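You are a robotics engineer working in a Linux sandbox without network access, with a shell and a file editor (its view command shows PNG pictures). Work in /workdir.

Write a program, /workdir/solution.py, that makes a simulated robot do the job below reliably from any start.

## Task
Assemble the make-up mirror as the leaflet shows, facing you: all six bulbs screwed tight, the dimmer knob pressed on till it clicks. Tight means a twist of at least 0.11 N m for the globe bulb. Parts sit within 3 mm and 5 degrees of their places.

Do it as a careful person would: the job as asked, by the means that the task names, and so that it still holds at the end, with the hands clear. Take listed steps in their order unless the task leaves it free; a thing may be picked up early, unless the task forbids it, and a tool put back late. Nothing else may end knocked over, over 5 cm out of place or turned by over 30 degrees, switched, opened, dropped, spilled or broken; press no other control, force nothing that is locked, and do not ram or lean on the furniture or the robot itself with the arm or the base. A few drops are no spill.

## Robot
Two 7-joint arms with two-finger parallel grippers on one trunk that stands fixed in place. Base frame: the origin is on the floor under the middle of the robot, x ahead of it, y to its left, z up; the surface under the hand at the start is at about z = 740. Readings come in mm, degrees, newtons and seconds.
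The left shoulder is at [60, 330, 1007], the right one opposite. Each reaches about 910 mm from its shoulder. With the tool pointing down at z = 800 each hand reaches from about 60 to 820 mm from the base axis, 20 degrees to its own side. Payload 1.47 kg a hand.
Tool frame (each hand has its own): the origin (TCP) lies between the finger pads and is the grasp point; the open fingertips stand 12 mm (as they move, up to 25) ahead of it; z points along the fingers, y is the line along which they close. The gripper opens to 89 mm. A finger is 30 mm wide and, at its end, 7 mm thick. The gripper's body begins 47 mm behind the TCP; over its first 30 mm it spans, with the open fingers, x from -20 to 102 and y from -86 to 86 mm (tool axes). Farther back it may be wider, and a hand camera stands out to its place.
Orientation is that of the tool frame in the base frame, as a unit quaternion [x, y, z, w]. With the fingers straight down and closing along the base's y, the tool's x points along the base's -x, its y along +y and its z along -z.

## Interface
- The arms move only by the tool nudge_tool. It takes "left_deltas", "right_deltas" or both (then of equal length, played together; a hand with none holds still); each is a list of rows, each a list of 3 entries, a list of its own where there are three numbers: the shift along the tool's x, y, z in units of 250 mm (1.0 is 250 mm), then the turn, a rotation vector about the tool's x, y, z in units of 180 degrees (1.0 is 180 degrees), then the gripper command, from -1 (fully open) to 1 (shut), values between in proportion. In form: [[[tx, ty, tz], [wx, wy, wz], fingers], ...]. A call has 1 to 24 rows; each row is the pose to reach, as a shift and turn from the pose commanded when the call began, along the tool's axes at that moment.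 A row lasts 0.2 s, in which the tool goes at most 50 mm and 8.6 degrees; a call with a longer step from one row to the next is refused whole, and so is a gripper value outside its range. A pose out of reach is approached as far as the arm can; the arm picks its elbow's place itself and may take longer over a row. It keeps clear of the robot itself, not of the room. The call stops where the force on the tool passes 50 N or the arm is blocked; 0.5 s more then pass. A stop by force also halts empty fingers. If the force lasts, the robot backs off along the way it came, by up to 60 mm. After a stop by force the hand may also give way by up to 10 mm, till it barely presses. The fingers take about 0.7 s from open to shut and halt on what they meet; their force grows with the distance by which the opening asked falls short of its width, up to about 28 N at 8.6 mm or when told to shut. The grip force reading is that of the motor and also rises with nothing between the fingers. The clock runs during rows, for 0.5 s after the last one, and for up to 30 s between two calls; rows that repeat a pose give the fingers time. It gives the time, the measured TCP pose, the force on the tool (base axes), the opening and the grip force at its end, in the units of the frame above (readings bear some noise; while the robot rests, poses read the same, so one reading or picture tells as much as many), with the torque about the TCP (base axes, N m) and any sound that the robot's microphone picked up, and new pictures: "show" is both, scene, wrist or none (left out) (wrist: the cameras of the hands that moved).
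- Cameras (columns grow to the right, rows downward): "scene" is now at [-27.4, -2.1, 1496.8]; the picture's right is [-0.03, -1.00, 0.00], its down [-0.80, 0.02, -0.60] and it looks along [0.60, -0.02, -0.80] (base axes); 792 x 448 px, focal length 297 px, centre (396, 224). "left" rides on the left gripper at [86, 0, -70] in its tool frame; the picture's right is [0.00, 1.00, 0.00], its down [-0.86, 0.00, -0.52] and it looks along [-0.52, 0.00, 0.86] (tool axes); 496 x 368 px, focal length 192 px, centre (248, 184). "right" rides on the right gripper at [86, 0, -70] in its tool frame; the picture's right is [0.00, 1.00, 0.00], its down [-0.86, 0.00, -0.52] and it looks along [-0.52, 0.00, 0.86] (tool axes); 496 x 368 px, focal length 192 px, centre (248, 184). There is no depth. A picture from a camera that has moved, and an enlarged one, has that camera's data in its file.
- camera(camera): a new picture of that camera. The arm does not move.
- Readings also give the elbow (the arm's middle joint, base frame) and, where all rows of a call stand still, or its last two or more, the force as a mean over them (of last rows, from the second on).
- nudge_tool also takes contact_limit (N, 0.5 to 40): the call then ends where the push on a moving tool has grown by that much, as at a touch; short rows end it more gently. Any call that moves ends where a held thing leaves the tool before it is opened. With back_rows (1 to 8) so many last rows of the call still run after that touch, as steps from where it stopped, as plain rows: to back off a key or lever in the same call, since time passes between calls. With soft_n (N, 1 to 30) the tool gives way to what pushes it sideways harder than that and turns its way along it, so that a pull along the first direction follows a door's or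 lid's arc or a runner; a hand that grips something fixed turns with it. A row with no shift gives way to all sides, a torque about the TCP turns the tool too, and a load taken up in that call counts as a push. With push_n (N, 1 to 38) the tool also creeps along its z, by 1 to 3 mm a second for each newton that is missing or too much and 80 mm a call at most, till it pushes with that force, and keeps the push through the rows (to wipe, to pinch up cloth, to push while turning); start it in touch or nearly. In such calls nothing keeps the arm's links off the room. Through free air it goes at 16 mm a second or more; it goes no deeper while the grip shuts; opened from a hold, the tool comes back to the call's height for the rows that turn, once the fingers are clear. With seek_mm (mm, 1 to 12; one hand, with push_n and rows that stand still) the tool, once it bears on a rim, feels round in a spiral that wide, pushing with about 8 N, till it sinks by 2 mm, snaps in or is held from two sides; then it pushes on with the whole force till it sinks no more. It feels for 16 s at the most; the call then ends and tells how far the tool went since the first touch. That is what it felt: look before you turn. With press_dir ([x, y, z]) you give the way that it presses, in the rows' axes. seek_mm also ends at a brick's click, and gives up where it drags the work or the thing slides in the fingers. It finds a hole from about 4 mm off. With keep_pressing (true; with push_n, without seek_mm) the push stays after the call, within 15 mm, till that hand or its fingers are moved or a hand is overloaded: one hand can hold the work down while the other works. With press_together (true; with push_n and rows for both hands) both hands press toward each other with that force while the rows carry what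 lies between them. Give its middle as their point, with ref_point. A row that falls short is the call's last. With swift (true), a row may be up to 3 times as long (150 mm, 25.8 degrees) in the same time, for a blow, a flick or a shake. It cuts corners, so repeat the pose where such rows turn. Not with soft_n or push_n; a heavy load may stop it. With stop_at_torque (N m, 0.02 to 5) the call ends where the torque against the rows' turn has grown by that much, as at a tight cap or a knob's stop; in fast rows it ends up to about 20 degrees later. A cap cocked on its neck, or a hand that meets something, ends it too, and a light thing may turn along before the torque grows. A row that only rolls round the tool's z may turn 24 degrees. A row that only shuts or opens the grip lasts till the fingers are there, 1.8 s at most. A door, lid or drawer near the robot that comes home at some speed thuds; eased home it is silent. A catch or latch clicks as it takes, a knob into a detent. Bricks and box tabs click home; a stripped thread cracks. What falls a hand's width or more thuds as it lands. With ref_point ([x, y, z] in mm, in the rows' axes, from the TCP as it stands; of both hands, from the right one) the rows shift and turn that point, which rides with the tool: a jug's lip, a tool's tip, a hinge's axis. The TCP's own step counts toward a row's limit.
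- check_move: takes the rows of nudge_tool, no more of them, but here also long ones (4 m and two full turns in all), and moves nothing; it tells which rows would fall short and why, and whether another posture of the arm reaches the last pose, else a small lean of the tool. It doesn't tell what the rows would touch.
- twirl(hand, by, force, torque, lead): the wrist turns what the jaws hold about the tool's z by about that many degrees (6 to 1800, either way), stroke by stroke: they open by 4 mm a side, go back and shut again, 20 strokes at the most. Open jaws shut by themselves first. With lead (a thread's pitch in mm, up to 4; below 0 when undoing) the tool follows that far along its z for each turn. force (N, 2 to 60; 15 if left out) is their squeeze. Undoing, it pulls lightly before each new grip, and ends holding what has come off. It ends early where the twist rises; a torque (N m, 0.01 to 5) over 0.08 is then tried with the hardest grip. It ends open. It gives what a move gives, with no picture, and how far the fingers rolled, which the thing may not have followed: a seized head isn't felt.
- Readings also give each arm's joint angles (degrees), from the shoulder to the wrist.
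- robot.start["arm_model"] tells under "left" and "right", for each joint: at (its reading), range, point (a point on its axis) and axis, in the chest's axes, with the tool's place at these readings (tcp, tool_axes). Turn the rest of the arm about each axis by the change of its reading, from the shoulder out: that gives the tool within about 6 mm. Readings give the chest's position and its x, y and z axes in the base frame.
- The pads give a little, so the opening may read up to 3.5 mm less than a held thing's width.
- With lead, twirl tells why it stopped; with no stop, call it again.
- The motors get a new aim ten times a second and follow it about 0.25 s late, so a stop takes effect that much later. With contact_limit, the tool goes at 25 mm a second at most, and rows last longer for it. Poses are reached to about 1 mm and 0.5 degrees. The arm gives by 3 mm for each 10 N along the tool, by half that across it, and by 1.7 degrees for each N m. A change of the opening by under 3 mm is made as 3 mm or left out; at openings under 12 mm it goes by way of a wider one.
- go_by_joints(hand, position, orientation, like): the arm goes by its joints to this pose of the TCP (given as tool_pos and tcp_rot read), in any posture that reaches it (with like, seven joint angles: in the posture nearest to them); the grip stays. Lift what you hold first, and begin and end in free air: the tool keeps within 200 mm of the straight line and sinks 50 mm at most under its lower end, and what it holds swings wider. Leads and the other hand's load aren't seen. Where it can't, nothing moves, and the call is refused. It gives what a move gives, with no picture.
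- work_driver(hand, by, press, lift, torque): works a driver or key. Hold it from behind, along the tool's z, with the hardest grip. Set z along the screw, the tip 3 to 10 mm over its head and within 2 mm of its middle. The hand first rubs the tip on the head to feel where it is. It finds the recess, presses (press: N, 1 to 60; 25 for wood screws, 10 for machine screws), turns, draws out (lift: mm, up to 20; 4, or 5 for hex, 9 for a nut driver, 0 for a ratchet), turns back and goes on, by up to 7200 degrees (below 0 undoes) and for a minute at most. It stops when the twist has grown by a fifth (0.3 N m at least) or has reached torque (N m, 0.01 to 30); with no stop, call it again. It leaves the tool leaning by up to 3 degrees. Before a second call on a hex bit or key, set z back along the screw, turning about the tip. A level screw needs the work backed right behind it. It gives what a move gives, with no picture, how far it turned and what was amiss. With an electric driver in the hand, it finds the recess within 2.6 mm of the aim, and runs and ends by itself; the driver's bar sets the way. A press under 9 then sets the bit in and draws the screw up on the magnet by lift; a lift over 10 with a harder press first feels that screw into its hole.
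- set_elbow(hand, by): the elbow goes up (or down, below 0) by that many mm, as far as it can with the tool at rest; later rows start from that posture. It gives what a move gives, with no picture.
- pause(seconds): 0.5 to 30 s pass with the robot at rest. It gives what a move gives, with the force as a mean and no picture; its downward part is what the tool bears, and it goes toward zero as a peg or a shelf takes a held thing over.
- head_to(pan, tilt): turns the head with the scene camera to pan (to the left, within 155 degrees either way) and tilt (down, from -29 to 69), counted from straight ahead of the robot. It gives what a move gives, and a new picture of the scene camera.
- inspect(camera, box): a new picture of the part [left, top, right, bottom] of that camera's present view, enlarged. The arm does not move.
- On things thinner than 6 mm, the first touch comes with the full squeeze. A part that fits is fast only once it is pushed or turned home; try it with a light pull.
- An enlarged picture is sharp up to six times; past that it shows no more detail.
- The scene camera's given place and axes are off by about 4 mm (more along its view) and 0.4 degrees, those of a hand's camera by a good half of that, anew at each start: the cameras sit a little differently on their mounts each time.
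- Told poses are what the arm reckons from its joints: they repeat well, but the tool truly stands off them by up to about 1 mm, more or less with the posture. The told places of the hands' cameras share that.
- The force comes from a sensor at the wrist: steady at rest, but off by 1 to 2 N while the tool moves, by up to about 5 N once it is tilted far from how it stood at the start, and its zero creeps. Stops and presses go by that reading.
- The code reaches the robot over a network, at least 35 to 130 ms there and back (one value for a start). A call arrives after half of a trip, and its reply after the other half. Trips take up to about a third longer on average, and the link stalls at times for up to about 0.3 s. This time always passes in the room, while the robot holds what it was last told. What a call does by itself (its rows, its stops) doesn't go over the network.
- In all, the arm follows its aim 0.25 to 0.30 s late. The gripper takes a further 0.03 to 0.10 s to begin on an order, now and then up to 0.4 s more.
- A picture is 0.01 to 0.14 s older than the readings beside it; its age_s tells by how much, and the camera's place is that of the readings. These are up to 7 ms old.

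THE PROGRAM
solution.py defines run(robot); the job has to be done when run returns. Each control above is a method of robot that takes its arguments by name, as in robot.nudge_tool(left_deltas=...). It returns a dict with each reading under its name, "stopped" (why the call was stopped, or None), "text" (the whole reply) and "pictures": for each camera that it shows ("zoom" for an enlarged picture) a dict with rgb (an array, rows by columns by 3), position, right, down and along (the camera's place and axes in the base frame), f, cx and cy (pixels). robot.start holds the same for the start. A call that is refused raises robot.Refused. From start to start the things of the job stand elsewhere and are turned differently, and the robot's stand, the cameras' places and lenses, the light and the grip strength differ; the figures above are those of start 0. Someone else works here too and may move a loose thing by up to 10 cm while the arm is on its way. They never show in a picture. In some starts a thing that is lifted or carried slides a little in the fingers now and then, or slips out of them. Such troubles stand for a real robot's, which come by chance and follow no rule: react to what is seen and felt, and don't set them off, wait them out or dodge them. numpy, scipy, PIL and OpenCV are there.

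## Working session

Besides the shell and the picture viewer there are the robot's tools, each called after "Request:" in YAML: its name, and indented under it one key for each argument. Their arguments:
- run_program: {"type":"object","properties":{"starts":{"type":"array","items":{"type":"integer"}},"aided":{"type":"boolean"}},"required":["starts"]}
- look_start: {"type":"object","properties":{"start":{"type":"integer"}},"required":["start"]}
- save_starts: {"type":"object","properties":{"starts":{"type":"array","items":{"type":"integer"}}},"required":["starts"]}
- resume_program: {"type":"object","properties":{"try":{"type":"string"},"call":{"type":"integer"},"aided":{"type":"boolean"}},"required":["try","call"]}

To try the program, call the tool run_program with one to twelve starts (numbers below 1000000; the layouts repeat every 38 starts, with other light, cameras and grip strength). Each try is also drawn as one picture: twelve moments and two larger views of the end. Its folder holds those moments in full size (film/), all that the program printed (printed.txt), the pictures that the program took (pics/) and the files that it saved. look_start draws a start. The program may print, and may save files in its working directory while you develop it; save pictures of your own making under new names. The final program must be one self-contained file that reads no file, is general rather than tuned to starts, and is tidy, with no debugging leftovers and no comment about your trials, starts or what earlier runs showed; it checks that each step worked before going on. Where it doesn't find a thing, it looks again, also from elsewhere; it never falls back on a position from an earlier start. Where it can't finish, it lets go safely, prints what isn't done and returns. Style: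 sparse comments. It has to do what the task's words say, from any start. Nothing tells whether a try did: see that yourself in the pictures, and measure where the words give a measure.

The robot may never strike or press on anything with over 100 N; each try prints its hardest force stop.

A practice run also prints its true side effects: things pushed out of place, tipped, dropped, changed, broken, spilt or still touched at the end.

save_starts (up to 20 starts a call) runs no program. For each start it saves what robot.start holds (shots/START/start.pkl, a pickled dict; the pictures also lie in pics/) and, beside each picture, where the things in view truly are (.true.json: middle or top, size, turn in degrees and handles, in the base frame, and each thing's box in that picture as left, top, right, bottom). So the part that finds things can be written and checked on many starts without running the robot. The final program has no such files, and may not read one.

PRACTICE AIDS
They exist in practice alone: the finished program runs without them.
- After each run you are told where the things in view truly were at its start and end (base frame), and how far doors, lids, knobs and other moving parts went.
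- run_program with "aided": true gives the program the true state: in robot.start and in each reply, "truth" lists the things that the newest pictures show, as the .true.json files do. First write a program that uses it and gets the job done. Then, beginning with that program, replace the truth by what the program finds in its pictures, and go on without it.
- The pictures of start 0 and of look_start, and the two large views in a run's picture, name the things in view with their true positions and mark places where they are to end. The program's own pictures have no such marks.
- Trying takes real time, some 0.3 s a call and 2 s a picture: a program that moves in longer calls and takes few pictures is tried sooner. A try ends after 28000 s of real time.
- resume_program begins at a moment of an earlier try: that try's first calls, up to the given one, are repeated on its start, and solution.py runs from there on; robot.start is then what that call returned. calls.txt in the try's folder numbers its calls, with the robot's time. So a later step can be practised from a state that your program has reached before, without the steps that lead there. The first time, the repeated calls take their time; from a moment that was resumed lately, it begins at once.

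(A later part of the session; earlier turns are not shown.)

```bash
cd /workdir; cat src/a_math.py src/b_arm.py
```

```text
"""Assembles the make-up mirror: foot, knob, dish, frame, then six bulbs."""
import cv2
import numpy as np
from scipy.spatial.transform import Rotation

X, Y, Z = np.eye(3)
TABLE = 740.0


class Trouble(Exception):
    """A step did not work out."""


class Cramped(Trouble):
    """There is no room or reach for a move."""


class Slipped(Trouble):
    """A held thing left the fingers."""


# ---------------------------------------------------------------- geometry

def norm(v):
    return np.linalg.norm(v, axis=-1)


def unit(v):
    v = np.asarray(v, float)
    return v / np.maximum(norm(v), 1e-9)[..., None]


def wrap(degrees, period=360):
    return (degrees + period / 2) % period - period / 2


def angle(a, b):
    return np.degrees(np.arccos(np.clip(unit(a) @ unit(b), -1, 1)))


def pose(position=(0, 0, 0), rotation=np.eye(3)):
    T = np.eye(4)
    T[:3, :3], T[:3, 3] = rotation, position
    return T


def shift(*v):
    return pose(np.ravel(v))


def turn(axis, degrees, about=(0, 0, 0)):
    R = Rotation.from_rotvec(unit(axis) * np.radians(degrees)).as_matrix()
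    return pose(about - R @ about, R)


def twist(v):
    """Pose from a shift in mm and a rotation vector in degrees."""
    return pose(v[:3], Rotation.from_rotvec(v[3:], degrees=True).as_matrix())


def pointing(position, z, x):
    z = unit(z)
    x = unit(x - z * (x @ z))
    return pose(position, np.column_stack([x, np.cross(z, x), z]))


def flat(x, y, z, yaw):
    return shift(x, y, z) @ turn(Z, yaw)


def heading(degrees):
    return turn(Z, degrees)[:3, 0]


def yaw_of(T):
    return np.degrees(np.arctan2(T[1, 0], T[0, 0]))


def inv(T):
    return np.linalg.inv(T)


def apply(T, points):
    return np.asarray(points, float) @ T[:3, :3].T + T[:3, 3]


def rotvec(R):
    return Rotation.from_matrix(R[..., :3, :3]).as_rotvec(degrees=True)


def rolled(A, B):
    """How far B is rolled on from A about their z."""
    return (yaw_of(inv(A) @ B) + 20) % 360 - 20


def between(poses, step, swing):
    """Poses along straight lines through the given ones, without the first."""
    out = []
    for A, B in zip(poses, poses[1:]):
        w, d = rotvec(inv(A) @ B), B[:3, 3] - A[:3, 3]
        n = int(np.ceil(max(norm(d) / step, norm(w) / swing, 1e-3)))
        out += [shift(d * s) @ A @ twist(np.r_[0, 0, 0, w * s]) for s in np.arange(1, n + 1) / n]
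    return out


# ---------------------------------------------------------------- the room and the arms

PARKED = np.radians([-8, -42, 0, 130, 0, 92, 0])


def tip_depth(width):
    return np.interp(width, [0, 18, 48, 70, 89], [24, 25, 23, 18.5, 12])


def hand_balls(width):
    """Spheres (x, y, z, radius) in the tool frame that stand for the hand."""
    tip, half = tip_depth(width), width / 2
    knuckle = np.array([np.interp(width, [18, 48, 89], v) for v in ([50, 62, 76], [-46, -54, -68])])
    root = np.array([half + 12, tip - 48])
    finger = [(x, half + 3.5, tip - 3.5, 3.6) for x in (-12, -4, 4, 12)]
    finger += [(x, half + 6.5, tip - back, 6.6) for x in (-9.5, 0, 9.5) for back in (15, 27, 39)]
    finger += [(0, *(root + (knuckle - root) * s), 12) for s in (0, .5, 1)]
    finger += [(0, 50, -80, 14), (4, 28, -71, 25), (4, 24, -105, 30)]
    body = [(4, 0, -71, 25), (0, 0, -135, 42), (90, 0, -80, 21), (60, 0, -100, 20), (-42, 0, -100, 20)]
    return np.array(finger + [(x, -y, z, r) for x, y, z, r in finger] + body)


def as_balls(shape):
    rows = []
    for T, half, rounding in shape:
        half = (half[0], *half)[-3:]
        r = min(half)
        ticks = [np.linspace(r - h, h - r, 1 + int(np.ceil((h - r) / 14))) for h in half]
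        rows += [(*p, r + rounding) for p in apply(T, np.stack(np.meshgrid(*ticks), -1).reshape(-1, 3))]
    return np.array(rows)


class Room:
    """Named obstacles, each a list of (pose, half sizes, rounding): boxes or, with two sizes, cylinders."""

    def __init__(self):
        self.things = {'mast': [(shift(-80, 0, 1100), (90, 70, 500), 0)],
                       'table': [(shift(0, 0, TABLE - 500), (2000, 2000, 500), 0)]}

    def clearance(self, centres, radii, skip=(), extra=()):
        """The smallest gap between each set of spheres and the obstacles."""
        gap = np.full(centres.shape[:-2], 200.0)
        points = centres.reshape(-1, 3).astype('f4')
        if not len(points):
            return gap
        low, high = points.min(0) - 150, points.max(0) + 150
        boxes = [b for name, bs in self.things.items() if name not in skip for b in bs]
        for T, half, radius in boxes + list(extra):
            span = np.abs(T[:3, :3]) @ (half[0], *half)[-3:] + radius
            if np.any(T[:3, 3] + span < low) or np.any(T[:3, 3] - span > high):
                continue
            B = inv(T).astype('f4')
            d = np.abs(B[:3, :3] @ points.T + B[:3, 3:])
            d = (d if len(half) == 3 else np.stack([np.hypot(d[0], d[1]), d[2]])) - np.array(half, 'f4')[:, None]
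            d = np.sqrt((np.maximum(d, 0) ** 2).sum(0)) + np.minimum(d.max(0), 0)
            gap = np.minimum(gap, (d.reshape(centres.shape[:-1]) - radii).min(-1) - radius)
        return gap

    def hand_clearance(self, poses, balls, skip=()):
        poses = np.asarray(poses)
        centres = balls[:, :3] @ np.swapaxes(poses[..., :3, :3], -1, -2) + poses[..., None, :3, 3]
        return self.clearance(centres, balls[:, 3], skip)


class Chain:
    """Kinematics of one arm, for many postures at once."""

    RADII = np.array([70, 62, 60, 58, 58, 58, 55, 50, 48, 46, 46, 46, 45, 44, 42])

    def __init__(self, model, chest):
        self.zero, self.limits = np.radians(model['at']), np.radians(model['range'])
        self.points = apply(chest, model['point'])
        self.axes = unit(model['axis']) @ chest[:3, :3].T
        self.tool = chest @ pose(model['tcp'], Rotation.from_matrix(np.array(model['tool_axes']).T).as_matrix())
        self.skew = np.array([np.cross(np.eye(3), a) for a in self.axes])
        self.skew2 = self.skew @ self.skew

    def forward(self, q):
        n = len(q)
        R, t = np.tile(np.eye(3), (n, 1, 1)), np.zeros((n, 3))
        points, axes = np.empty((n, 7, 3)), np.empty((n, 7, 3))
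        sin, cos = np.sin(q - self.zero)[..., None, None], np.cos(q - self.zero)[..., None, None]
        for i in range(7):
            points[:, i], axes[:, i] = R @ self.points[i] + t, R @ self.axes[i]
            R = R @ (np.eye(3) + sin[:, i] * self.skew[i] + (1 - cos[:, i]) * self.skew2[i])
            t = points[:, i] - R @ self.points[i]
        T = np.zeros((n, 4, 4))
        T[:, :3, :3], T[:, :3, 3], T[:, 3, 3] = R, t, 1
        return T @ self.tool, points, axes

    def step(self, q, goal, damping=1e-5):
        T, points, axes = self.forward(q)
        J = np.concatenate([np.cross(axes, T[:, None, :3, 3] - points) / 1000, axes], 2)
        E = goal[..., :3, :3] @ T[:, :3, :3].transpose(0, 2, 1)
        w = (E[:, [2, 0, 1], [1, 2, 0]] - E[:, [1, 2, 0], [2, 0, 1]]) / 2
        w = unit(w) * np.arctan2(norm(w), (np.trace(E, axis1=1, axis2=2) - 1) / 2)[:, None]
        e = np.c_[(goal[..., :3, 3] - T[:, :3, 3]) / 1000, w]
        dq = (J @ np.linalg.solve(J.transpose(0, 2, 1) @ J + damping * np.eye(6), e[..., None]))[..., 0]
        dq /= np.maximum(1, np.abs(dq).max(1, keepdims=True) / .5)
        return q + dq, norm(e * [1000, 1000, 1000, 100, 100, 100])

    def margin(self, q):
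        room = np.degrees(np.minimum(q - self.limits[:, 0], self.limits[:, 1] - q))
        room[..., 3] = np.minimum(room[..., 3], np.degrees(q[..., 3]) - 28)
        return room.min(-1)

    def solve(self, goal, seeds):
        q = seeds
        for i in range(24):
            q, error = self.step(q, goal, 1e-3 if i < 14 else 1e-6)
        q = wrap(q, 2 * np.pi)
        return q[(error < .2) & (self.margin(q) > 0)]

    def follow(self, q, poses):
        """Postures that the arm passes along these poses, and the worst miss."""
        path, worst = [q], np.zeros(len(q))
        for T in poses:
            for _ in range(3):
                q, error = self.step(q, T)
            path.append(q)
            worst = np.maximum(worst, error)
        return np.stack(path, 1), worst

    def links(self, q):
        """Tool poses and the centres of spheres that stand for the arm."""
        T, p, a = self.forward(q.reshape(-1, 7))
        shoulder, upper, elbow, wrist, flange, z = p[:, 1], p[:, 2], p[:, 3], p[:, 4], p[:, 6], T[:, :3, 2]
        fore = a[:, 4] * np.sign(((elbow - wrist) * a[:, 4]).sum(1))[:, None]
        centres = np.stack([shoulder, shoulder * .67 + upper * .33, shoulder * .33 + upper * .67,
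                            upper * .5 + elbow * .5, elbow + 45 * a[:, 3], elbow - 45 * a[:, 3],
                            wrist + 280 * fore, wrist + 200 * fore, wrist + 120 * fore, wrist + 50 * fore,
                            wrist + 40 * a[:, 5], wrist - 40 * a[:, 5],
                            flange - 105 * z, flange - 65 * z, flange - 25 * z], 1)
        return T.reshape(*q.shape[:-1], 4, 4), centres.reshape(*q.shape[:-1], -1, 3)


class Arm:
    """One arm with its hand and camera."""

    def __init__(self, job, side):
        self.job, self.side, self.room = job, side, job.room
        self.sign = 1 if side == 'left' else -1
        start = job.robot.start
        self.chain = Chain(start['arm_model'][side], pose(start['chest position'], np.array(start['chest axes']).T))
        self.width = self.reading('opening')
        self.held, self.grasp, self.source = None, np.eye(4), None
        self.bias = np.zeros(3)
        self.bias = start['pictures'][side]['position'] - apply(self.pose, (86, 0, -70))
        self.camera = Camera(job, side, lambda: self.pose)
        self.other = None

    def reading(self, name):
        return np.array(self.job.state[f'{self.side}_{name}'], float)

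    @property
    def pose(self):
        return pose(self.reading('tool_pos') + self.bias, Rotation.from_quat(self.reading('tcp_rot')).as_matrix())

    @property
    def joints(self):
        return np.radians(self.reading('joint angles'))

    @property
    def opening(self):
        return float(self.reading('opening'))

    @property
    def twist(self):
        return self.reading('torque') @ self.pose[:3, 2]

    @property
    def parked(self):
        return np.abs(self.joints - PARKED).max() < .3

    def balls(self, width=None):
        width = max(self.width, self.opening) if width is None else width
        if not self.held:
            return hand_balls(width)
        load = as_balls(SHAPES[self.held.split()[0]])
        return np.vstack([hand_balls(width), np.c_[apply(inv(self.grasp), load[:, :3]), load[:, 3]]])

    @property
    def load(self):
        """The pose of the held thing."""
        return self.pose @ inv(self.grasp)

    def strain(self, poses):
        """A rough cost for poses near the end of the arm's reach."""
        poses = np.asarray(poses)
        stretch = norm(poses[..., :3, 3] - 269 * poses[..., :3, 2] - self.chain.points[1])
        return np.where(stretch > 725, np.inf, (np.maximum(0, stretch - 620) + np.maximum(0, 300 - stretch)) / 25)

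    def as_obstacle(self):
        T, centres = self.chain.links(self.joints)
        hand = [(T @ shift(0, 0, -70), (20, 70, 45), 15), (T @ shift(70, 0, -85), (15, 0, 0), 22),
                (T @ shift(0, 0, -5), (10, self.opening / 2 + 8, 22), 7)]
        return [(shift(c), (0, 0, 0), r) for c, r in zip(centres, Chain.RADII)] + hand

    def gaps(self, q, skip=(), width=None):
        """Clearance of the arm's links and of the hand in these postures."""
        T, centres = self.chain.links(q)
        balls, other = self.balls(width), self.other.as_obstacle()
        hand = balls[:, :3] @ np.swapaxes(T[..., :3, :3], -1, -2) + T[..., None, :3, 3]
        base = [(shift(*self.chain.points[0, :2], 850), (0, 0, 160), 75)]
        arm = np.minimum(self.room.clearance(centres[..., 1:, :], Chain.RADII[1:], (), other),
                         self.room.clearance(centres[..., 8:, :], Chain.RADII[8:], self.room.things, base))
        return arm, self.room.clearance(hand, balls[:, 3], skip, other + base)

    # -- plain moves

    def rows(self, steps, **options):
        fingers = float(np.clip(1 - 2 * self.width / 89, -1, 1))
        rows = [[(S[:3, 3] / 250).tolist(), (rotvec(S) / 180).tolist(), fingers] for S in steps]
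        stopped = self.job.call('nudge_tool', **{f'{self.side}_deltas': rows}, **options)['stopped']
        if stopped and 'left the tool' in stopped:
            raise Slipped('a thing slipped out of the fingers')
        return stopped

    def move(self, *poses, step=45, swing=8, settle=0, width=None, **options):
        """Goes along straight lines; tells whether a touch stopped it."""
        self.width = self.width if width is None else width
        path = between([self.pose, *poses], step, swing)
        path += path[-1:] * settle
        while path:
            back = inv(self.pose)
            if self.rows([back @ T for T in path[:24]], **options):
                if not options:
                    raise Trouble('the arm was stopped')
                return True
            if 'out of reach' in self.job.state['text']:
                raise Trouble('a pose was out of reach')
            path = path[24:]
        return False

    def roll(self, degrees, advance=0., pace=22, axis=np.eye(4), **options):
        """Rolls the hand about the z of a pose in its own frame; tells whether something stopped it."""
        n = max(1, int(np.ceil(abs(degrees) / pace)))
        step = axis @ shift(0, 0, advance / n) @ turn(Z, degrees / n) @ inv(axis)
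        for count in map(len, np.array_split(range(n), -(-n // 23))):
            if self.rows([np.linalg.matrix_power(step, min(i + 1, count)) for i in range(count + 1)], **options):
                return True
        return False

    def press(self, way, force, rows=2, **options):
        self.rows([np.eye(4)] * rows, push_n=force, press_dir=(way @ self.pose[:3, :3]).tolist(), **options)

    def insert(self, goal, way, short, force=5, step=2):
        """Carries the held thing to a pose, feeling for the hole if it stops short; tells how far short it ends."""
        self.move(goal @ self.grasp, step=step, settle=1, contact_limit=2.5)
        if (goal - self.load)[:3, 3] @ way > short:
            self.press(way, force, seek_mm=4)
        return (goal - self.load)[:3, 3] @ way

    def grip(self, width):
        self.width = width
        self.rows([np.eye(4)])
        return self.opening

    # -- planned moves

    def rate(self, paths, misses, skip, width):
        """A cost in seconds for how cramped each joint path is."""
        cost = np.full(len(paths), np.inf)
        margin = self.chain.margin(paths).min(1)
        pace = np.degrees(np.abs(np.diff(paths, axis=1)).max((1, 2), initial=0))
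        ok = (misses < .5) & (margin > 3) & (pace < 25)
        if ok.any():
            arm, hand = self.gaps(paths[ok], skip, width)
            arm = arm.min(1)
            flipped = np.maximum(0, np.abs(paths[ok, -1, 4]) - 1.7) + np.maximum(0, .3 - paths[ok, -1, 5])
            flipped += 3 * np.maximum(0, paths[ok, :, 3].max(1) - 2.6)
            cost[ok] = (np.maximum(0, 18 - margin[ok]) ** 2 * .04 + np.maximum(0, 60 - arm) ** 2 * .004
                        + np.maximum(0, pace[ok] - 10) * .4 + 2.5 * flipped
                        + np.where((arm < 8) | (hand[:, 0] < 2), np.inf, 0))
        return cost

    def postures(self, poses, skip=(), width=None, count=48):
        """Postures at the first pose from which the arm can follow the rest, with costs."""
        rng = np.random.default_rng(count + self.job.setbacks)
        seeds = np.radians(rng.uniform([-110, -50, -150, 40, -170, -60, -170], [110, 90, 150, 150, 170, 150, 170], (count, 7)))
        seeds[:count // 4] = self.joints + rng.normal(0, .3, (count // 4, 7))
        q = self.chain.solve(poses[0], seeds)
        if not len(q):
            return q, np.zeros(0)
        cost = self.rate(*self.chain.follow(q, between(poses, 30, 8)), skip, width)
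        return q[np.isfinite(cost)], cost[np.isfinite(cost)]

    def passable(self, a, b, skip):
        """Whether going by the joints from postures a to b stays well clear."""
        a, b = np.broadcast_arrays(a, b)
        s = np.linspace(0, 1, 15)
        paths = a[:, None] + (b - a)[:, None] * s[:, None]
        p = self.chain.forward(paths.reshape(-1, 7))[0][:, :3, 3].reshape(len(a), -1, 3)
        line = p[:, :1] + (p[:, -1:] - p[:, :1]) * s[:, None]
        ok = (norm(p - line).max(1) < 170) & (p[..., 2].min(1) > p[:, [0, -1], 2].min(1) - 35)
        if ok.any():
            clear = np.ones(ok.sum(), bool)
            for gap in self.gaps(paths[ok], skip):
                need = np.minimum(30, np.minimum(gap[:, :1] - 4 + 100 * s, gap[:, -1:] - 4 + 100 * (1 - s)))
                clear &= (gap >= need).all(1)
            ok[ok] = clear
        return ok

    def route(self, goal, skip):
        start, rng = self.joints, np.random.default_rng(1 + self.job.setbacks)
        if self.passable(start[None], goal[None], skip)[0]:
            return [goal]
        for spread in (.25, .5, .8):
            via = start + (goal - start) * rng.uniform(.25, .75, (120, 1)) + rng.normal(0, spread, (120, 7))
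            via = via[self.chain.margin(via) > 10]
            via = via[np.minimum(*self.gaps(via, skip)) > 45]
            via = via[self.passable(start, via, skip)] if len(via) else via
            via = via[self.passable(via, goal, skip)] if len(via) else via
            if len(via):
                return [via[np.argmin(np.abs(via - start).max(1) + np.abs(via - goal).max(1))], goal]
        return None

    def straight(self, poses, skip, width):
        """The cost of going on to these poses along straight lines from where the arm is."""
        lead = between([self.pose, poses[0]], 30, 8)
        path, miss = self.chain.follow(self.joints[None], lead + between(poses, 30, 8))
        gap = self.gaps(path[0, :len(lead) + 1], skip)[1]
        if gap.min() < min(20, gap[0] - 3, gap[-1] - 3):
            return np.inf
        return self.rate(path[:, 1:], miss, skip, width)[0] + .17 * len(lead)

    def plan(self, options, skip=(), width=None, enough=3):
        """Picks among (cost, poses): gives the total cost, the index and the postures to go by."""
        found, usable = [], 0
        order = sorted((i for i, o in enumerate(options) if np.isfinite(o[0])), key=lambda i: options[i][0])[:60]
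        for count in (48, 200):
            for i in order:
                base, poses = options[i]
                if usable >= enough and base > min(f[0] for f in found) - 1 or usable >= 4 * enough:
                    break
                q, cost = self.postures(poses, skip, width, count)
                cost = cost + base + 1 + np.degrees(np.abs(q - self.joints).max(1, initial=0)) / 50
                new = [(cost[k], i, q[k]) for k in np.argsort(cost)[:4]]
                direct = self.straight(poses, skip, width) if len(q) else np.inf
                new += [(base + direct, i, None)] if np.isfinite(direct) else []
                found, usable = found + new, usable + bool(new)
            for cost, i, q in sorted(found, key=lambda f: f[0])[:8]:
                way = [] if q is None else self.route(q, skip)
                if way is not None:
                    return cost, i, way
            found, usable = [], 0
        raise Cramped(f'the {self.side} arm finds no way there')

    def reach(self, options, skip=(), width=None, step=45, plan=None):
        """Goes to the first pose of the best option and gives that option's index."""
        _, index, way = plan or self.plan(options, skip, width)
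        self.go(way)
        if not way or width not in (None, self.width):
            self.move(options[index][1][0], step=step, width=width, settle=1)
        return index

    def go(self, way, halvings=3):
        for q in way:
            T = self.chain.forward(q[None])[0][0]
            try:
                stopped = self.job.call('go_by_joints', hand=self.side, position=T[:3, 3].tolist(),
                                        orientation=Rotation.from_matrix(T[:3, :3]).as_quat().tolist(),
                                        like=np.degrees(q).tolist())['stopped']
            except self.job.robot.Refused as refusal:
                if not halvings:
                    raise Trouble(f'a move was refused: {refusal}')
                stopped = self.go([(self.joints + q) / 2, q], halvings - 1)
            if stopped:
                raise (Slipped if 'left the tool' in stopped else Trouble)(stopped)

    def park(self):
        """Draws the arm back beside the table, out of the scene camera's view."""
        if not self.parked:
            way = self.route(PARKED, ())
            if way is None:
                raise Trouble(f'the {self.side} arm finds no way back')
            self.go(way)

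    def travel(self, *poses, **options):
        self.reach([(0, poses)], **options)
```

```bash
cd /workdir; cat src/c_picture.py src/d_parts.py
```

```text
# ---------------------------------------------------------------- pictures

# Weights on a picture's layers (light, red over blue, magenta over green) that tell a thing from its ground.
ANY, GOLD, PINK, WOOD = (0, 0, 0), (0, .6, -.5), (0, 0, 1), (0, 1, 0)
PALE, DARK, SHADE = (1, -.5, 0), (-.5, -1, 0), (-1, 0, 0)
LAYERS = np.float32([[1 / 3, 1, 1], [1 / 3, 0, -2], [1 / 3, -1, 1]])


def camera_pose(shot):
    return pose(shot['position'], np.array([shot['right'], shot['down'], shot['along']]).T)


class Picture:
    def __init__(self, shot, camera):
        self.camera, self.told = camera, camera_pose(shot)
        self.f, self.middle = shot['f'], np.array([shot['cx'], shot['cy']]) - .5
        self.colours = cv2.GaussianBlur(shot['rgb'].astype('f4'), (0, 0), .8) + 12
        self.layers = np.log(self.colours) @ LAYERS

    @property
    def pose(self):
        return self.told @ twist(self.camera.mount)

    def project(self, points, view=None):
        v = apply(inv(self.pose) if view is None else view, points)
        return self.middle + self.f * v[..., :2] / np.maximum(v[..., 2:], 1)

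    def shows(self, pixels, border=3):
        return ((pixels > border) & (pixels < np.array(self.layers.shape[1::-1]) - 1 - border)).all(-1)

    def at(self, pixels, plain=False):
        grid = np.ascontiguousarray(pixels, 'f4').reshape(len(pixels), -1, 2)
        values = cv2.remap(self.colours if plain else self.layers, grid, None, cv2.INTER_LINEAR, borderMode=cv2.BORDER_REPLICATE)
        return values.reshape(*pixels.shape[:-1], 3)

    def edges_near(self, pixels, normals, kinds, window):
        """How far along each normal the best edge of its kind lies, and its strength."""
        s = np.arange(-window - 1.5, window + 1.6, .5)
        strips = sum(self.at(pixels[:, None] + normals[:, None] * s[:, None] + d * normals[:, None, ::-1] * [1, -1], True)
                     for d in (-1.5, 0, 1.5))
        strips = strips / strips.mean(1, keepdims=True) @ LAYERS
        strength, s = contrast(strips[:, :-4] - strips[:, 4:], kinds), s[2:-2]
        i = (np.tanh(strength / .6) * np.exp(-.5 * (s / window) ** 2))[:, 1:-1].argmax(1) + 1
        n = np.arange(len(i))
        for _ in range(2):
            i = np.clip(i + np.sign(strength[n, i + 1] - strength[n, i - 1]).astype(int) *
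                        (strength[n, i] < np.maximum(strength[n, i - 1], strength[n, i + 1])), 1, len(s) - 2)
        a, b, c = strength[n, i - 1], strength[n, i], strength[n, i + 1]
        return s[i] + .25 * np.clip((a - c) / np.minimum(a - 2 * b + c, -1e-6), -2, 2), b

    def scale(self, point):
        """Pixels to the mm at this point."""
        return self.f / max(apply(inv(self.pose), point)[2], 20)

    def on_plane(self, pixel, point, normal=Z):
        T = self.pose
        ray = T[:3, :3] @ np.r_[(pixel - self.middle) / self.f, 1]
        return T[:3, 3] + ray * ((point - T[:3, 3]) @ normal) / (ray @ normal)

    def from_above(self, centre, reach, cell):
        """The points of a level grid, what the picture shows there, and which of them it shows."""
        s = np.arange(-reach, reach + 1, cell)
        points = np.asarray(centre) + np.dstack([*np.meshgrid(s, s, indexing='ij'), np.zeros((len(s), len(s)))])
        pixels = self.project(points)
        return points, self.at(pixels), self.shows(pixels)

    def trace(self, edges, T):
        """Where a thing's edges fall: those in view, their pixels and their outward normals."""
        view = inv(self.pose) @ T
        u, along, out = (self.project(edges[:, :3] + .1 * d, view) for d in (0, edges[:, 3:6], edges[:, 6:9]))
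        normals = unit((along - u)[:, ::-1] * [1, -1])
        normals *= np.sign(((out - u) * normals).sum(1))[:, None]
        ok = self.shows(u)
        return edges[ok], u[ok], normals[ok]

    def eye(self, T):
        return apply(inv(T), self.pose[:3, 3])


class Camera:
    """A camera, with the correction found for how it sits on its mount."""

    def __init__(self, job, name, carrier):
        self.job, self.name, self.carrier = job, name, carrier
        self.lens = job.state['pictures'][name]
        self.size = np.array(self.lens['rgb'].shape[1::-1])
        self.offset = inv(carrier()) @ camera_pose(self.lens)
        self.mount = np.zeros(6)

    def pixels(self, points):
        v = apply(inv(self.carrier() @ self.offset), points)
        return [self.lens['cx'], self.lens['cy']] + self.lens['f'] * v[..., :2] / np.maximum(v[..., 2:], 20)

    def zoom(self, middle, half):
        middle = np.clip(middle, half, self.size - half)
        box = [int(round(b)) for b in np.r_[middle - half, middle + half]]
        return self.job.call('inspect', camera=self.name, box=box)['pictures']['zoom']

    def look(self, points, margin):
        """A picture enlarged to show these points and so many mm round them."""
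        u = self.pixels(np.reshape(points, (-1, 1, 3)) + margin * np.vstack([np.eye(3), -np.eye(3)])).reshape(-1, 2)
        u = np.clip(u, 0, self.size)
        part = np.clip((np.ptp(u, axis=0) / self.size).max(), 1 / 6, 1)
        return Picture(self.zoom((u.min(0) + u.max(0)) / 2, self.size * part / 2), self)

    def overview(self, points):
        """One sharp picture of these points, put together from four enlarged ones."""
        u = np.clip(self.pixels(points), 0, self.size)
        low, span = u.min(0), np.ptp(u, axis=0)
        half = self.size * min((span / self.size).max() / 4 + .005, .5)
        shots = [self.zoom(low + span * corner, half) for corner in ([.25, .25], [.75, .25], [.25, .75], [.75, .75])]
        f = shots[0]['f']
        k = f / self.lens['f']
        middle = ([self.lens['cx'], self.lens['cy']] - low) * k
        canvas = np.zeros((*(span[::-1] * k).astype(int), 3), np.uint8)
        for shot in shots:
            s = f / shot['f']
            place = np.c_[s * np.eye(2), middle - .5 - s * (np.array([shot['cx'], shot['cy']]) - .5)]
            cv2.warpAffine(np.ascontiguousarray(shot['rgb'], np.uint8), place, canvas.shape[1::-1], canvas,
                           borderMode=cv2.BORDER_TRANSPARENT)
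        return Picture({**shots[0], 'rgb': canvas, 'cx': middle[0], 'cy': middle[1]}, self)


# Edges are rows of: point, direction along the edge, direction out of the thing, layer weights.

def edge_rows(points, along, out, kind):
    points = np.asarray(points, float)
    return np.hstack([points, *(np.broadcast_to(v, points.shape) for v in (along, out, kind))])


def spokes(n):
    a = np.arange(n) * 2 * np.pi / n
    return np.c_[np.cos(a), np.sin(a), np.zeros(n)]


def line(a, b, out, kind, n=6):
    a, b = np.array(a, float), np.array(b, float)
    return edge_rows(a + (b - a) * np.linspace(.1, .9, n)[:, None], unit(b - a), out, kind)


def ring(centre, radius, kind, n=24, sense=1):
    out = spokes(n)
    return edge_rows(centre + radius * out, np.cross(Z, out), sense * out, kind)


def oblong(centre, half, kind, n=6, sense=1):
    return np.vstack([line(centre + (out + side) * (*half, 0), centre + (out - side) * (*half, 0), sense * out, kind, n)
                      for out, side in ((X, Y), (-X, Y), (Y, X), (-Y, X))])


def drum(eye, centre, radius, height, kind, n=24):
    """The outline of an upright cylinder whose top has this centre."""
    top, foot = ring(centre, radius, kind, n), ring(centre - height * Z, radius, kind, n)
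    facing = ((eye - top[:, :3]) * top[:, 6:9]).sum(1) > 0
    rows = [top[~facing], foot[facing]]
    off = (eye - centre) * [1, 1, 0]
    if norm(off) > 3 * radius and norm(off) * height > .3 * radius * abs(eye[2] - centre[2]):
        cos = radius / norm(off)
        for s in (1, -1):
            out = unit(off) * cos + s * np.cross(Z, unit(off)) * np.sqrt(1 - cos ** 2)
            rows.append(line(centre + radius * out, centre + radius * out - height * Z, out, kind, 3))
    return np.vstack(rows)


def block(eye, centre, half, kind, n=6, rounding=0):
    """The outline of a box."""
    centre, half, rows = np.array(centre, float), np.array(half, float), []
    for a, b, c in ((X, Y, Z), (Y, Z, X), (Z, X, Y)):
        for u, v in ((a, b), (a, -b), (-a, b), (-a, -b)):
            middle = centre + (u + v) * (half - rounding)
            if ((eye - middle) @ u > 0) != ((eye - middle) @ v > 0):
                out = unit(np.cross(c, eye - middle))
                out *= np.sign(out @ (u + v))
                middle += rounding * out
                rows.append(line(middle - c * half, middle + c * half, out, kind, max(2, int(n * (c @ half) / half.max()))))
    return np.vstack(rows)


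def hoop(eye, centre, radius, thickness, kind, n=24):
    """Both outlines of a ring of round section."""
    rows = []
    for sense in (1, -1):
        e = ring(centre, radius, kind, n)
        out = unit(np.cross(e[:, 3:6], eye - e[:, :3]))
        out *= sense * np.sign((out * e[:, 6:9]).sum(1))[:, None]
        rows.append(edge_rows(e[:, :3] + thickness * out, e[:, 3:6], out, kind))
    return np.vstack(rows)


def ball(eye, radius, kind, n=32):
    view = pointing((0, 0, 0), eye, np.cross(eye, (.3, .5, .1)))
    sink = radius ** 2 / norm(eye)
    out = apply(view, spokes(n))
    return edge_rows(sink * unit(eye) + np.sqrt(radius ** 2 - sink ** 2) * out, np.cross(unit(eye), out), out, kind)


def contrast(difference, kinds):
    """How much a step in the layers, from outside to inside, looks like each edge."""
    kinds = kinds.reshape(len(kinds), *[1] * (difference.ndim - 2), 3).astype('f4')
    return np.where(kinds.any(-1), (difference * kinds).sum(-1), norm(difference * np.float32([1, .7, .5])))


def match(picture, outline, poses, reach, cell=2):
    """The best of these poses, each tried shifted in its own plane: (score from 0 to 1, pose)."""
    best = (-1, poses[0])
    k = picture.scale(poses[0][:3, 3])
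    s = np.arange(-(reach // cell), reach // cell + 1) * cell * k
    shifts = np.dstack(np.meshgrid(s, s)).reshape(-1, 2).astype('f4')
    for T in poses:
        every = outline(picture.eye(T))
        edges, u, normals = picture.trace(every, T)
        if len(edges) < max(6, .4 * len(every)):
            continue
        inner, outer = (picture.at((u + d * normals).astype('f4')[:, None] + shifts) for d in np.array([-1, 1]) * max(1.5, .8 * cell * k))
        scores = np.tanh(contrast(inner - outer, edges[:, 9:]) / .3).sum(0) / max(len(edges), .75 * len(every))
        if scores.max() > best[0]:
            best = (scores.max(), T, shifts[scores.argmax()])
    if len(best) == 2:
        return best
    score, T, moved = best
    return score, pose(picture.on_plane(picture.project(T[:3, 3]) + moved, T[:3, 3], T[:3, 2]), T[:3, :3])


def evidence(picture, outline, T):
    """How much more the picture speaks for a thing's edges than against them."""
    edges, u, normals = picture.trace(outline(picture.eye(T)), T)
    if not len(edges):
        return 0
    step = normals * max(1.5, picture.scale(T[:3, 3]))
    return (np.tanh(contrast(picture.at(u - step) - picture.at(u + step), edges[:, 9:]) / .25) - .4).sum()


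def fit(pictures, outline, T, spread, slack=3., mount=None):
    """Refines a pose till the outline lies on the pictures' edges: (share of it that does, pose).

    spread holds the pose's doubt along and about its own axes; mount, if given, that of the camera's mount."""
    camera, share = pictures[0].camera, 0
    doubt = np.r_[spread, np.zeros(6) if mount is None else mount]
    free, values, first = np.flatnonzero(doubt), np.zeros(12), camera.mount
    for narrowing in (1, .8, .6, .4, .25, .15, 0, 0):
        now, rows, hits = T @ twist(values[:6]), [np.c_[np.diag(1 / doubt[free]), -values[free] / doubt[free]]], []
        for picture in pictures:
            edges, u, normals = picture.trace(outline(picture.eye(now)), now)
            if len(edges) < 6:
                continue
            k = picture.scale(now[:3, 3])
            close = max(1.2, .35 * k)
            window = max(2 * close, slack * narrowing * k)
            miss, strength = picture.edges_near(u, normals, edges[:, 9:], window)
            weight = np.clip(strength / .15 - .3, 0, 1) / (1 + (2.5 * miss / window) ** 2) / close
            hits.append((np.abs(miss) < close) & (strength > .06))
            slopes = []
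            for step in np.eye(12)[free] * .05:
                lens = picture.told @ twist(picture.camera.mount + step[6:] * (picture.camera is camera))
                view = inv(lens) @ T @ twist(values[:6] + step[:6])
                slopes.append(((picture.project(edges[:, :3], view) - u) * normals).sum(1) / .05)
            rows.append(np.column_stack(slopes + [miss]) * weight[:, None])
        if not hits:
            break
        rows = np.vstack(rows)
        values[free] += np.linalg.lstsq(rows[:, :-1], rows[:, -1], rcond=None)[0]
        camera.mount, share = first + values[6:], np.concatenate(hits).mean()
    return share, T @ twist(values[:6])


def blobs(picture, kind, radius, centre, reach, count):
    """Places on a level plane where the picture stands out from its surroundings."""
    cell = max(2, radius / 10)
    points, layers, seen = picture.from_above(centre, reach + 2 * radius, cell)
    value = layers @ np.float32(kind)
    value = cv2.GaussianBlur(value, (0, 0), .55 * radius / cell) - cv2.GaussianBlur(value, (0, 0), 1.3 * radius / cell)
    size = int(radius / cell) | 1
    peaks = (value >= cv2.dilate(value, np.ones((size, size)))) & seen & (norm(points - centre) < reach) & (value > .02)
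    return points[peaks][np.argsort(-value[peaks])][:count]


# ---------------------------------------------------------------- the parts

BOARD_TOP, HOLDER_TOP, FRAME_REST = TABLE + 8, TABLE + 21, TABLE + 41
TABLE_HALF, TABLE_DEPTH = 615, 820

# The frame's origin is the middle of its plate: x across, y up, z out of its face.
SOCKETS = np.array([(x, y, 25.) for y in (90, 0, -90) for x in (-74, 74)])
TONGUE_END = np.array([0, -182., 0])
# The foot's origin is under its middle: x to its right, y to its back.
SLOT, RING, SHAFT = np.array([0, 29, 54.]), np.array([-60, -18.2, 20]), np.array([66, -22, 20.])
FRAME_SEAT = pose((0, 29, 204), np.array([X, Z, -Y]).T)
# A board's origin is the middle of its floor; y points to the side with the holders.
HOLDERS = np.array([(x, 30, 13.) for x in (-75, -15, 45)])
# A bulb's origin is the centre of its globe; z points to its base.
GLOBE, BULB_TIP = 20., 41.

SHAPES = {
    'bulb': [(shift(0, 0, 0), (0, 0, 0), GLOBE), (shift(0, 0, 19), (0, 0, 0), 10.5), (shift(0, 0, 31), (0, 0, 4), 7)],
    'knob': [(shift(0, 0, -9), (13, 9), 0)],
    'dish': [(shift(0, 0, -13), (28, 13), 0)],
    'foot': [(shift(0, 0, 10), (100, 57.5, 10), 0), (shift(SLOT - 17 * Z), (33, 17, 17), 0),
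             (shift(RING + 2.5 * Z), (25, 2.5), 0), (shift(SHAFT + 7 * Z), (3, 7), 0)],
    'frame': [(shift(0, 0, 0), (98, 120, 9), 0), (shift(0, -151, 0), (23, 31, 9), 0)]
    + [(shift(s - 8 * Z), (11, 8), 0) for s in SOCKETS],
    'rest': [(shift(0, -35, -35), (95, 155, 6), 0)] + [(shift(0, y, -21), (88, 13, 12), 0) for y in (95, -92)],
    'board': [(shift(0, 0, -2.5), (110, 75, 5.5), 0)],
    'holder': [(shift(0, 0, -6.5), (13.7, 6.5), 0)],
    'leaflet': [(turn(Y, 20) @ shift(15, 0, 142), (15, 212, 142), 0), (shift(145, 0, 130), (55, 212, 135), 0)],
}


def socket_outline(eye, n=16):
    return drum(eye, np.zeros(3), 11.05, 13.7, GOLD, n)


def mouth_outline(eye):
    """A socket seen from close by."""
    near = unit(eye * [1, 1, 0])
    lip, floor = ring(-1.4 * Z, 7.4, GOLD, 24, -1), ring(-14.4 * Z, 7.4, GOLD, 24, -1)
    return np.vstack([drum(eye, -.4 * Z, 11.5, 13.6, GOLD, 32), ring(np.zeros(3), 8.7, ANY, 24),
                      lip[lip[:, :3] @ near > 4], floor[floor[:, :3] @ near < -4]])


def collar_outline(out):
    """What is seen of a socket past a bulb whose globe stands so far out."""
    def outline(eye):
        rows = np.vstack([drum(eye, -.4 * Z, 11.5, 13.6, GOLD, 40), ring(np.zeros(3), 8.7, ANY, 32)])
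        return rows[~behind_bulb(out * Z + rows[:, :3] * [1, 1, -1], out * Z + eye * [1, 1, -1], .8)]
    return outline


def frame_outline(eye, n=16):
    return np.vstack([socket_outline(eye - s, n) + np.r_[s, np.zeros(9)] for s in SOCKETS])


def foot_outline(eye):
    dots = [ring(SHAFT + 18.5 * heading(210 - 40 * k), .5 + .18 * k, SHADE, 4) for k in range(3, 7)]
    return np.vstack([oblong(SLOT, (32.8, 16.9), GOLD, 6), oblong(SLOT, (23.6, 9.7), SHADE, 5),
                      hoop(eye, RING + 2.8 * Z, 22.5, 2.3, GOLD, 16), block(eye, (0, 0, 10), (100, 57.5, 10), PALE, 12, 3)]
                     + dots * int(norm(eye) < 400))


def knob_outline(eye):
    rim = ring(-2.2 * Z, 13, np.add(GOLD, (.6, 0, 0)), 32)
    return np.vstack([rim] + [ring(np.zeros(3), 11.6, ANY, 16)] * int(norm(eye) < 400))


def dish_outline(eye):
    return np.vstack([drum(eye, np.zeros(3), 28, 16, PINK, 32), ring(np.zeros(3), 24.2, ANY, 16)])


def tongue_outline(eye):
    return np.vstack([line((23 * s, -182, 9), (23 * s, -122, 9), s * X, PALE, 8) for s in (1, -1)]
                     + [line((-23, -182, 9), (23, -182, 9), -Y, PALE, 6)])


def holder_outline(eye):
    return np.vstack([ring(np.zeros(3), 7.7, SHADE, 20), ring(np.zeros(3), 13.7, ANY, 20)])


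def board_outline(eye):
    return block(eye, (0, 0, -2.5), (110, 75, 5.5), DARK, 14)


def table_outline(eye):
    return oblong(np.array([TABLE_DEPTH / 2, 0, 0]), (TABLE_DEPTH / 2, TABLE_HALF), WOOD, 30)


def leaflet_outline(eye):
    return np.vstack([line((0, -210, 0), (0, 210, 0), -X, PALE, 24)] +
                     [line((0, 210 * s, 0), (22, 210 * s, 60), s * Y, PALE, 5) for s in (1, -1)])


def globe_outline(eye):
    return ball(eye, GLOBE, PALE)


def limb_outline(eye):
    """A globe seen from close by, where its shaded parts may be darker than the ground."""
    return ball(eye, GLOBE, ANY, 48)


def behind_bulb(points, eye, margin):
    way = points[:, None] + unit(eye - points[:, None]) * np.arange(1, 60, 1.5)[:, None]
    body = np.interp(way[..., 2], [15, 16, 21, 26.4, 26.5, 39, 42, 43], [0, 12, 9.5, 9, 6.4, 6.4, 0, -1])
    return ((norm(way) < GLOBE + margin / 2) | (norm(way[..., :2]) < body + margin)).any(1)


def bulb_outline(eye):
    near = unit(eye * [1, 1, 0] + 1e-6)
    side, rows = np.cross(Z, near), []
    for r0, h0, r1, h1, kind, n in ((12, 16, 9.5, 21, PALE, 3), (9.5, 21, 9, 26.5, PALE, 4), (6.4, 27, 6.4, 38.5, ANY, 5)):
        cos = (r0 - (r0 - r1) / (h1 - h0) * (eye[2] - h0)) / (eye @ near)
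        for out in [cos * near + s * np.sqrt(1 - cos ** 2) * side for s in (1, -1) if abs(cos) < .9]:
            rows.append(line(r0 * out + h0 * Z, r1 * out + h1 * Z, out, kind, n))
    rim, joint = ring(26.5 * Z, 9, PALE, 24), ring(26.5 * Z, 6.4, PALE, 16, -1)
    if eye[2] < 26.5:
        rows.append(rim[rim[:, :3] @ near > 1])
    else:
        rows += [rim[rim[:, :3] @ near < -1], joint[joint[:, :3] @ near > 1]]
    dome = ball(eye - 35.6 * Z, 6.8, ANY, 20) + np.r_[35.6 * Z, np.zeros(9)]
    rows = np.vstack([ball(eye, GLOBE, PALE, 40), *rows, dome[dome[:, 2] > 38.5]])
    return rows[~behind_bulb(rows[:, :3], eye, -.3) & ((rows[:, 2] < 15.5) | (norm(rows[:, :3]) > GLOBE + .1))]


def held_outline(eye):
    """A bulb seen past its globe."""
    near, rows = unit(eye * [1, 1, 0]), []
    for radius, height, least, most in ((8.95, 26.5, .5, 2), (6.05, 39.45, .5, 2), (6.75, 38.2, -.1, .5)):
        rim = ring(height * Z, radius, ANY, 40)
        rows.append(rim[(rim[:, 6:9] @ near > least) & (rim[:, 6:9] @ near < most)])
    rows = np.vstack(rows)
    return np.vstack([limb_outline(eye), rows[~behind_bulb(rows[:, :3], eye, -2)]])
```

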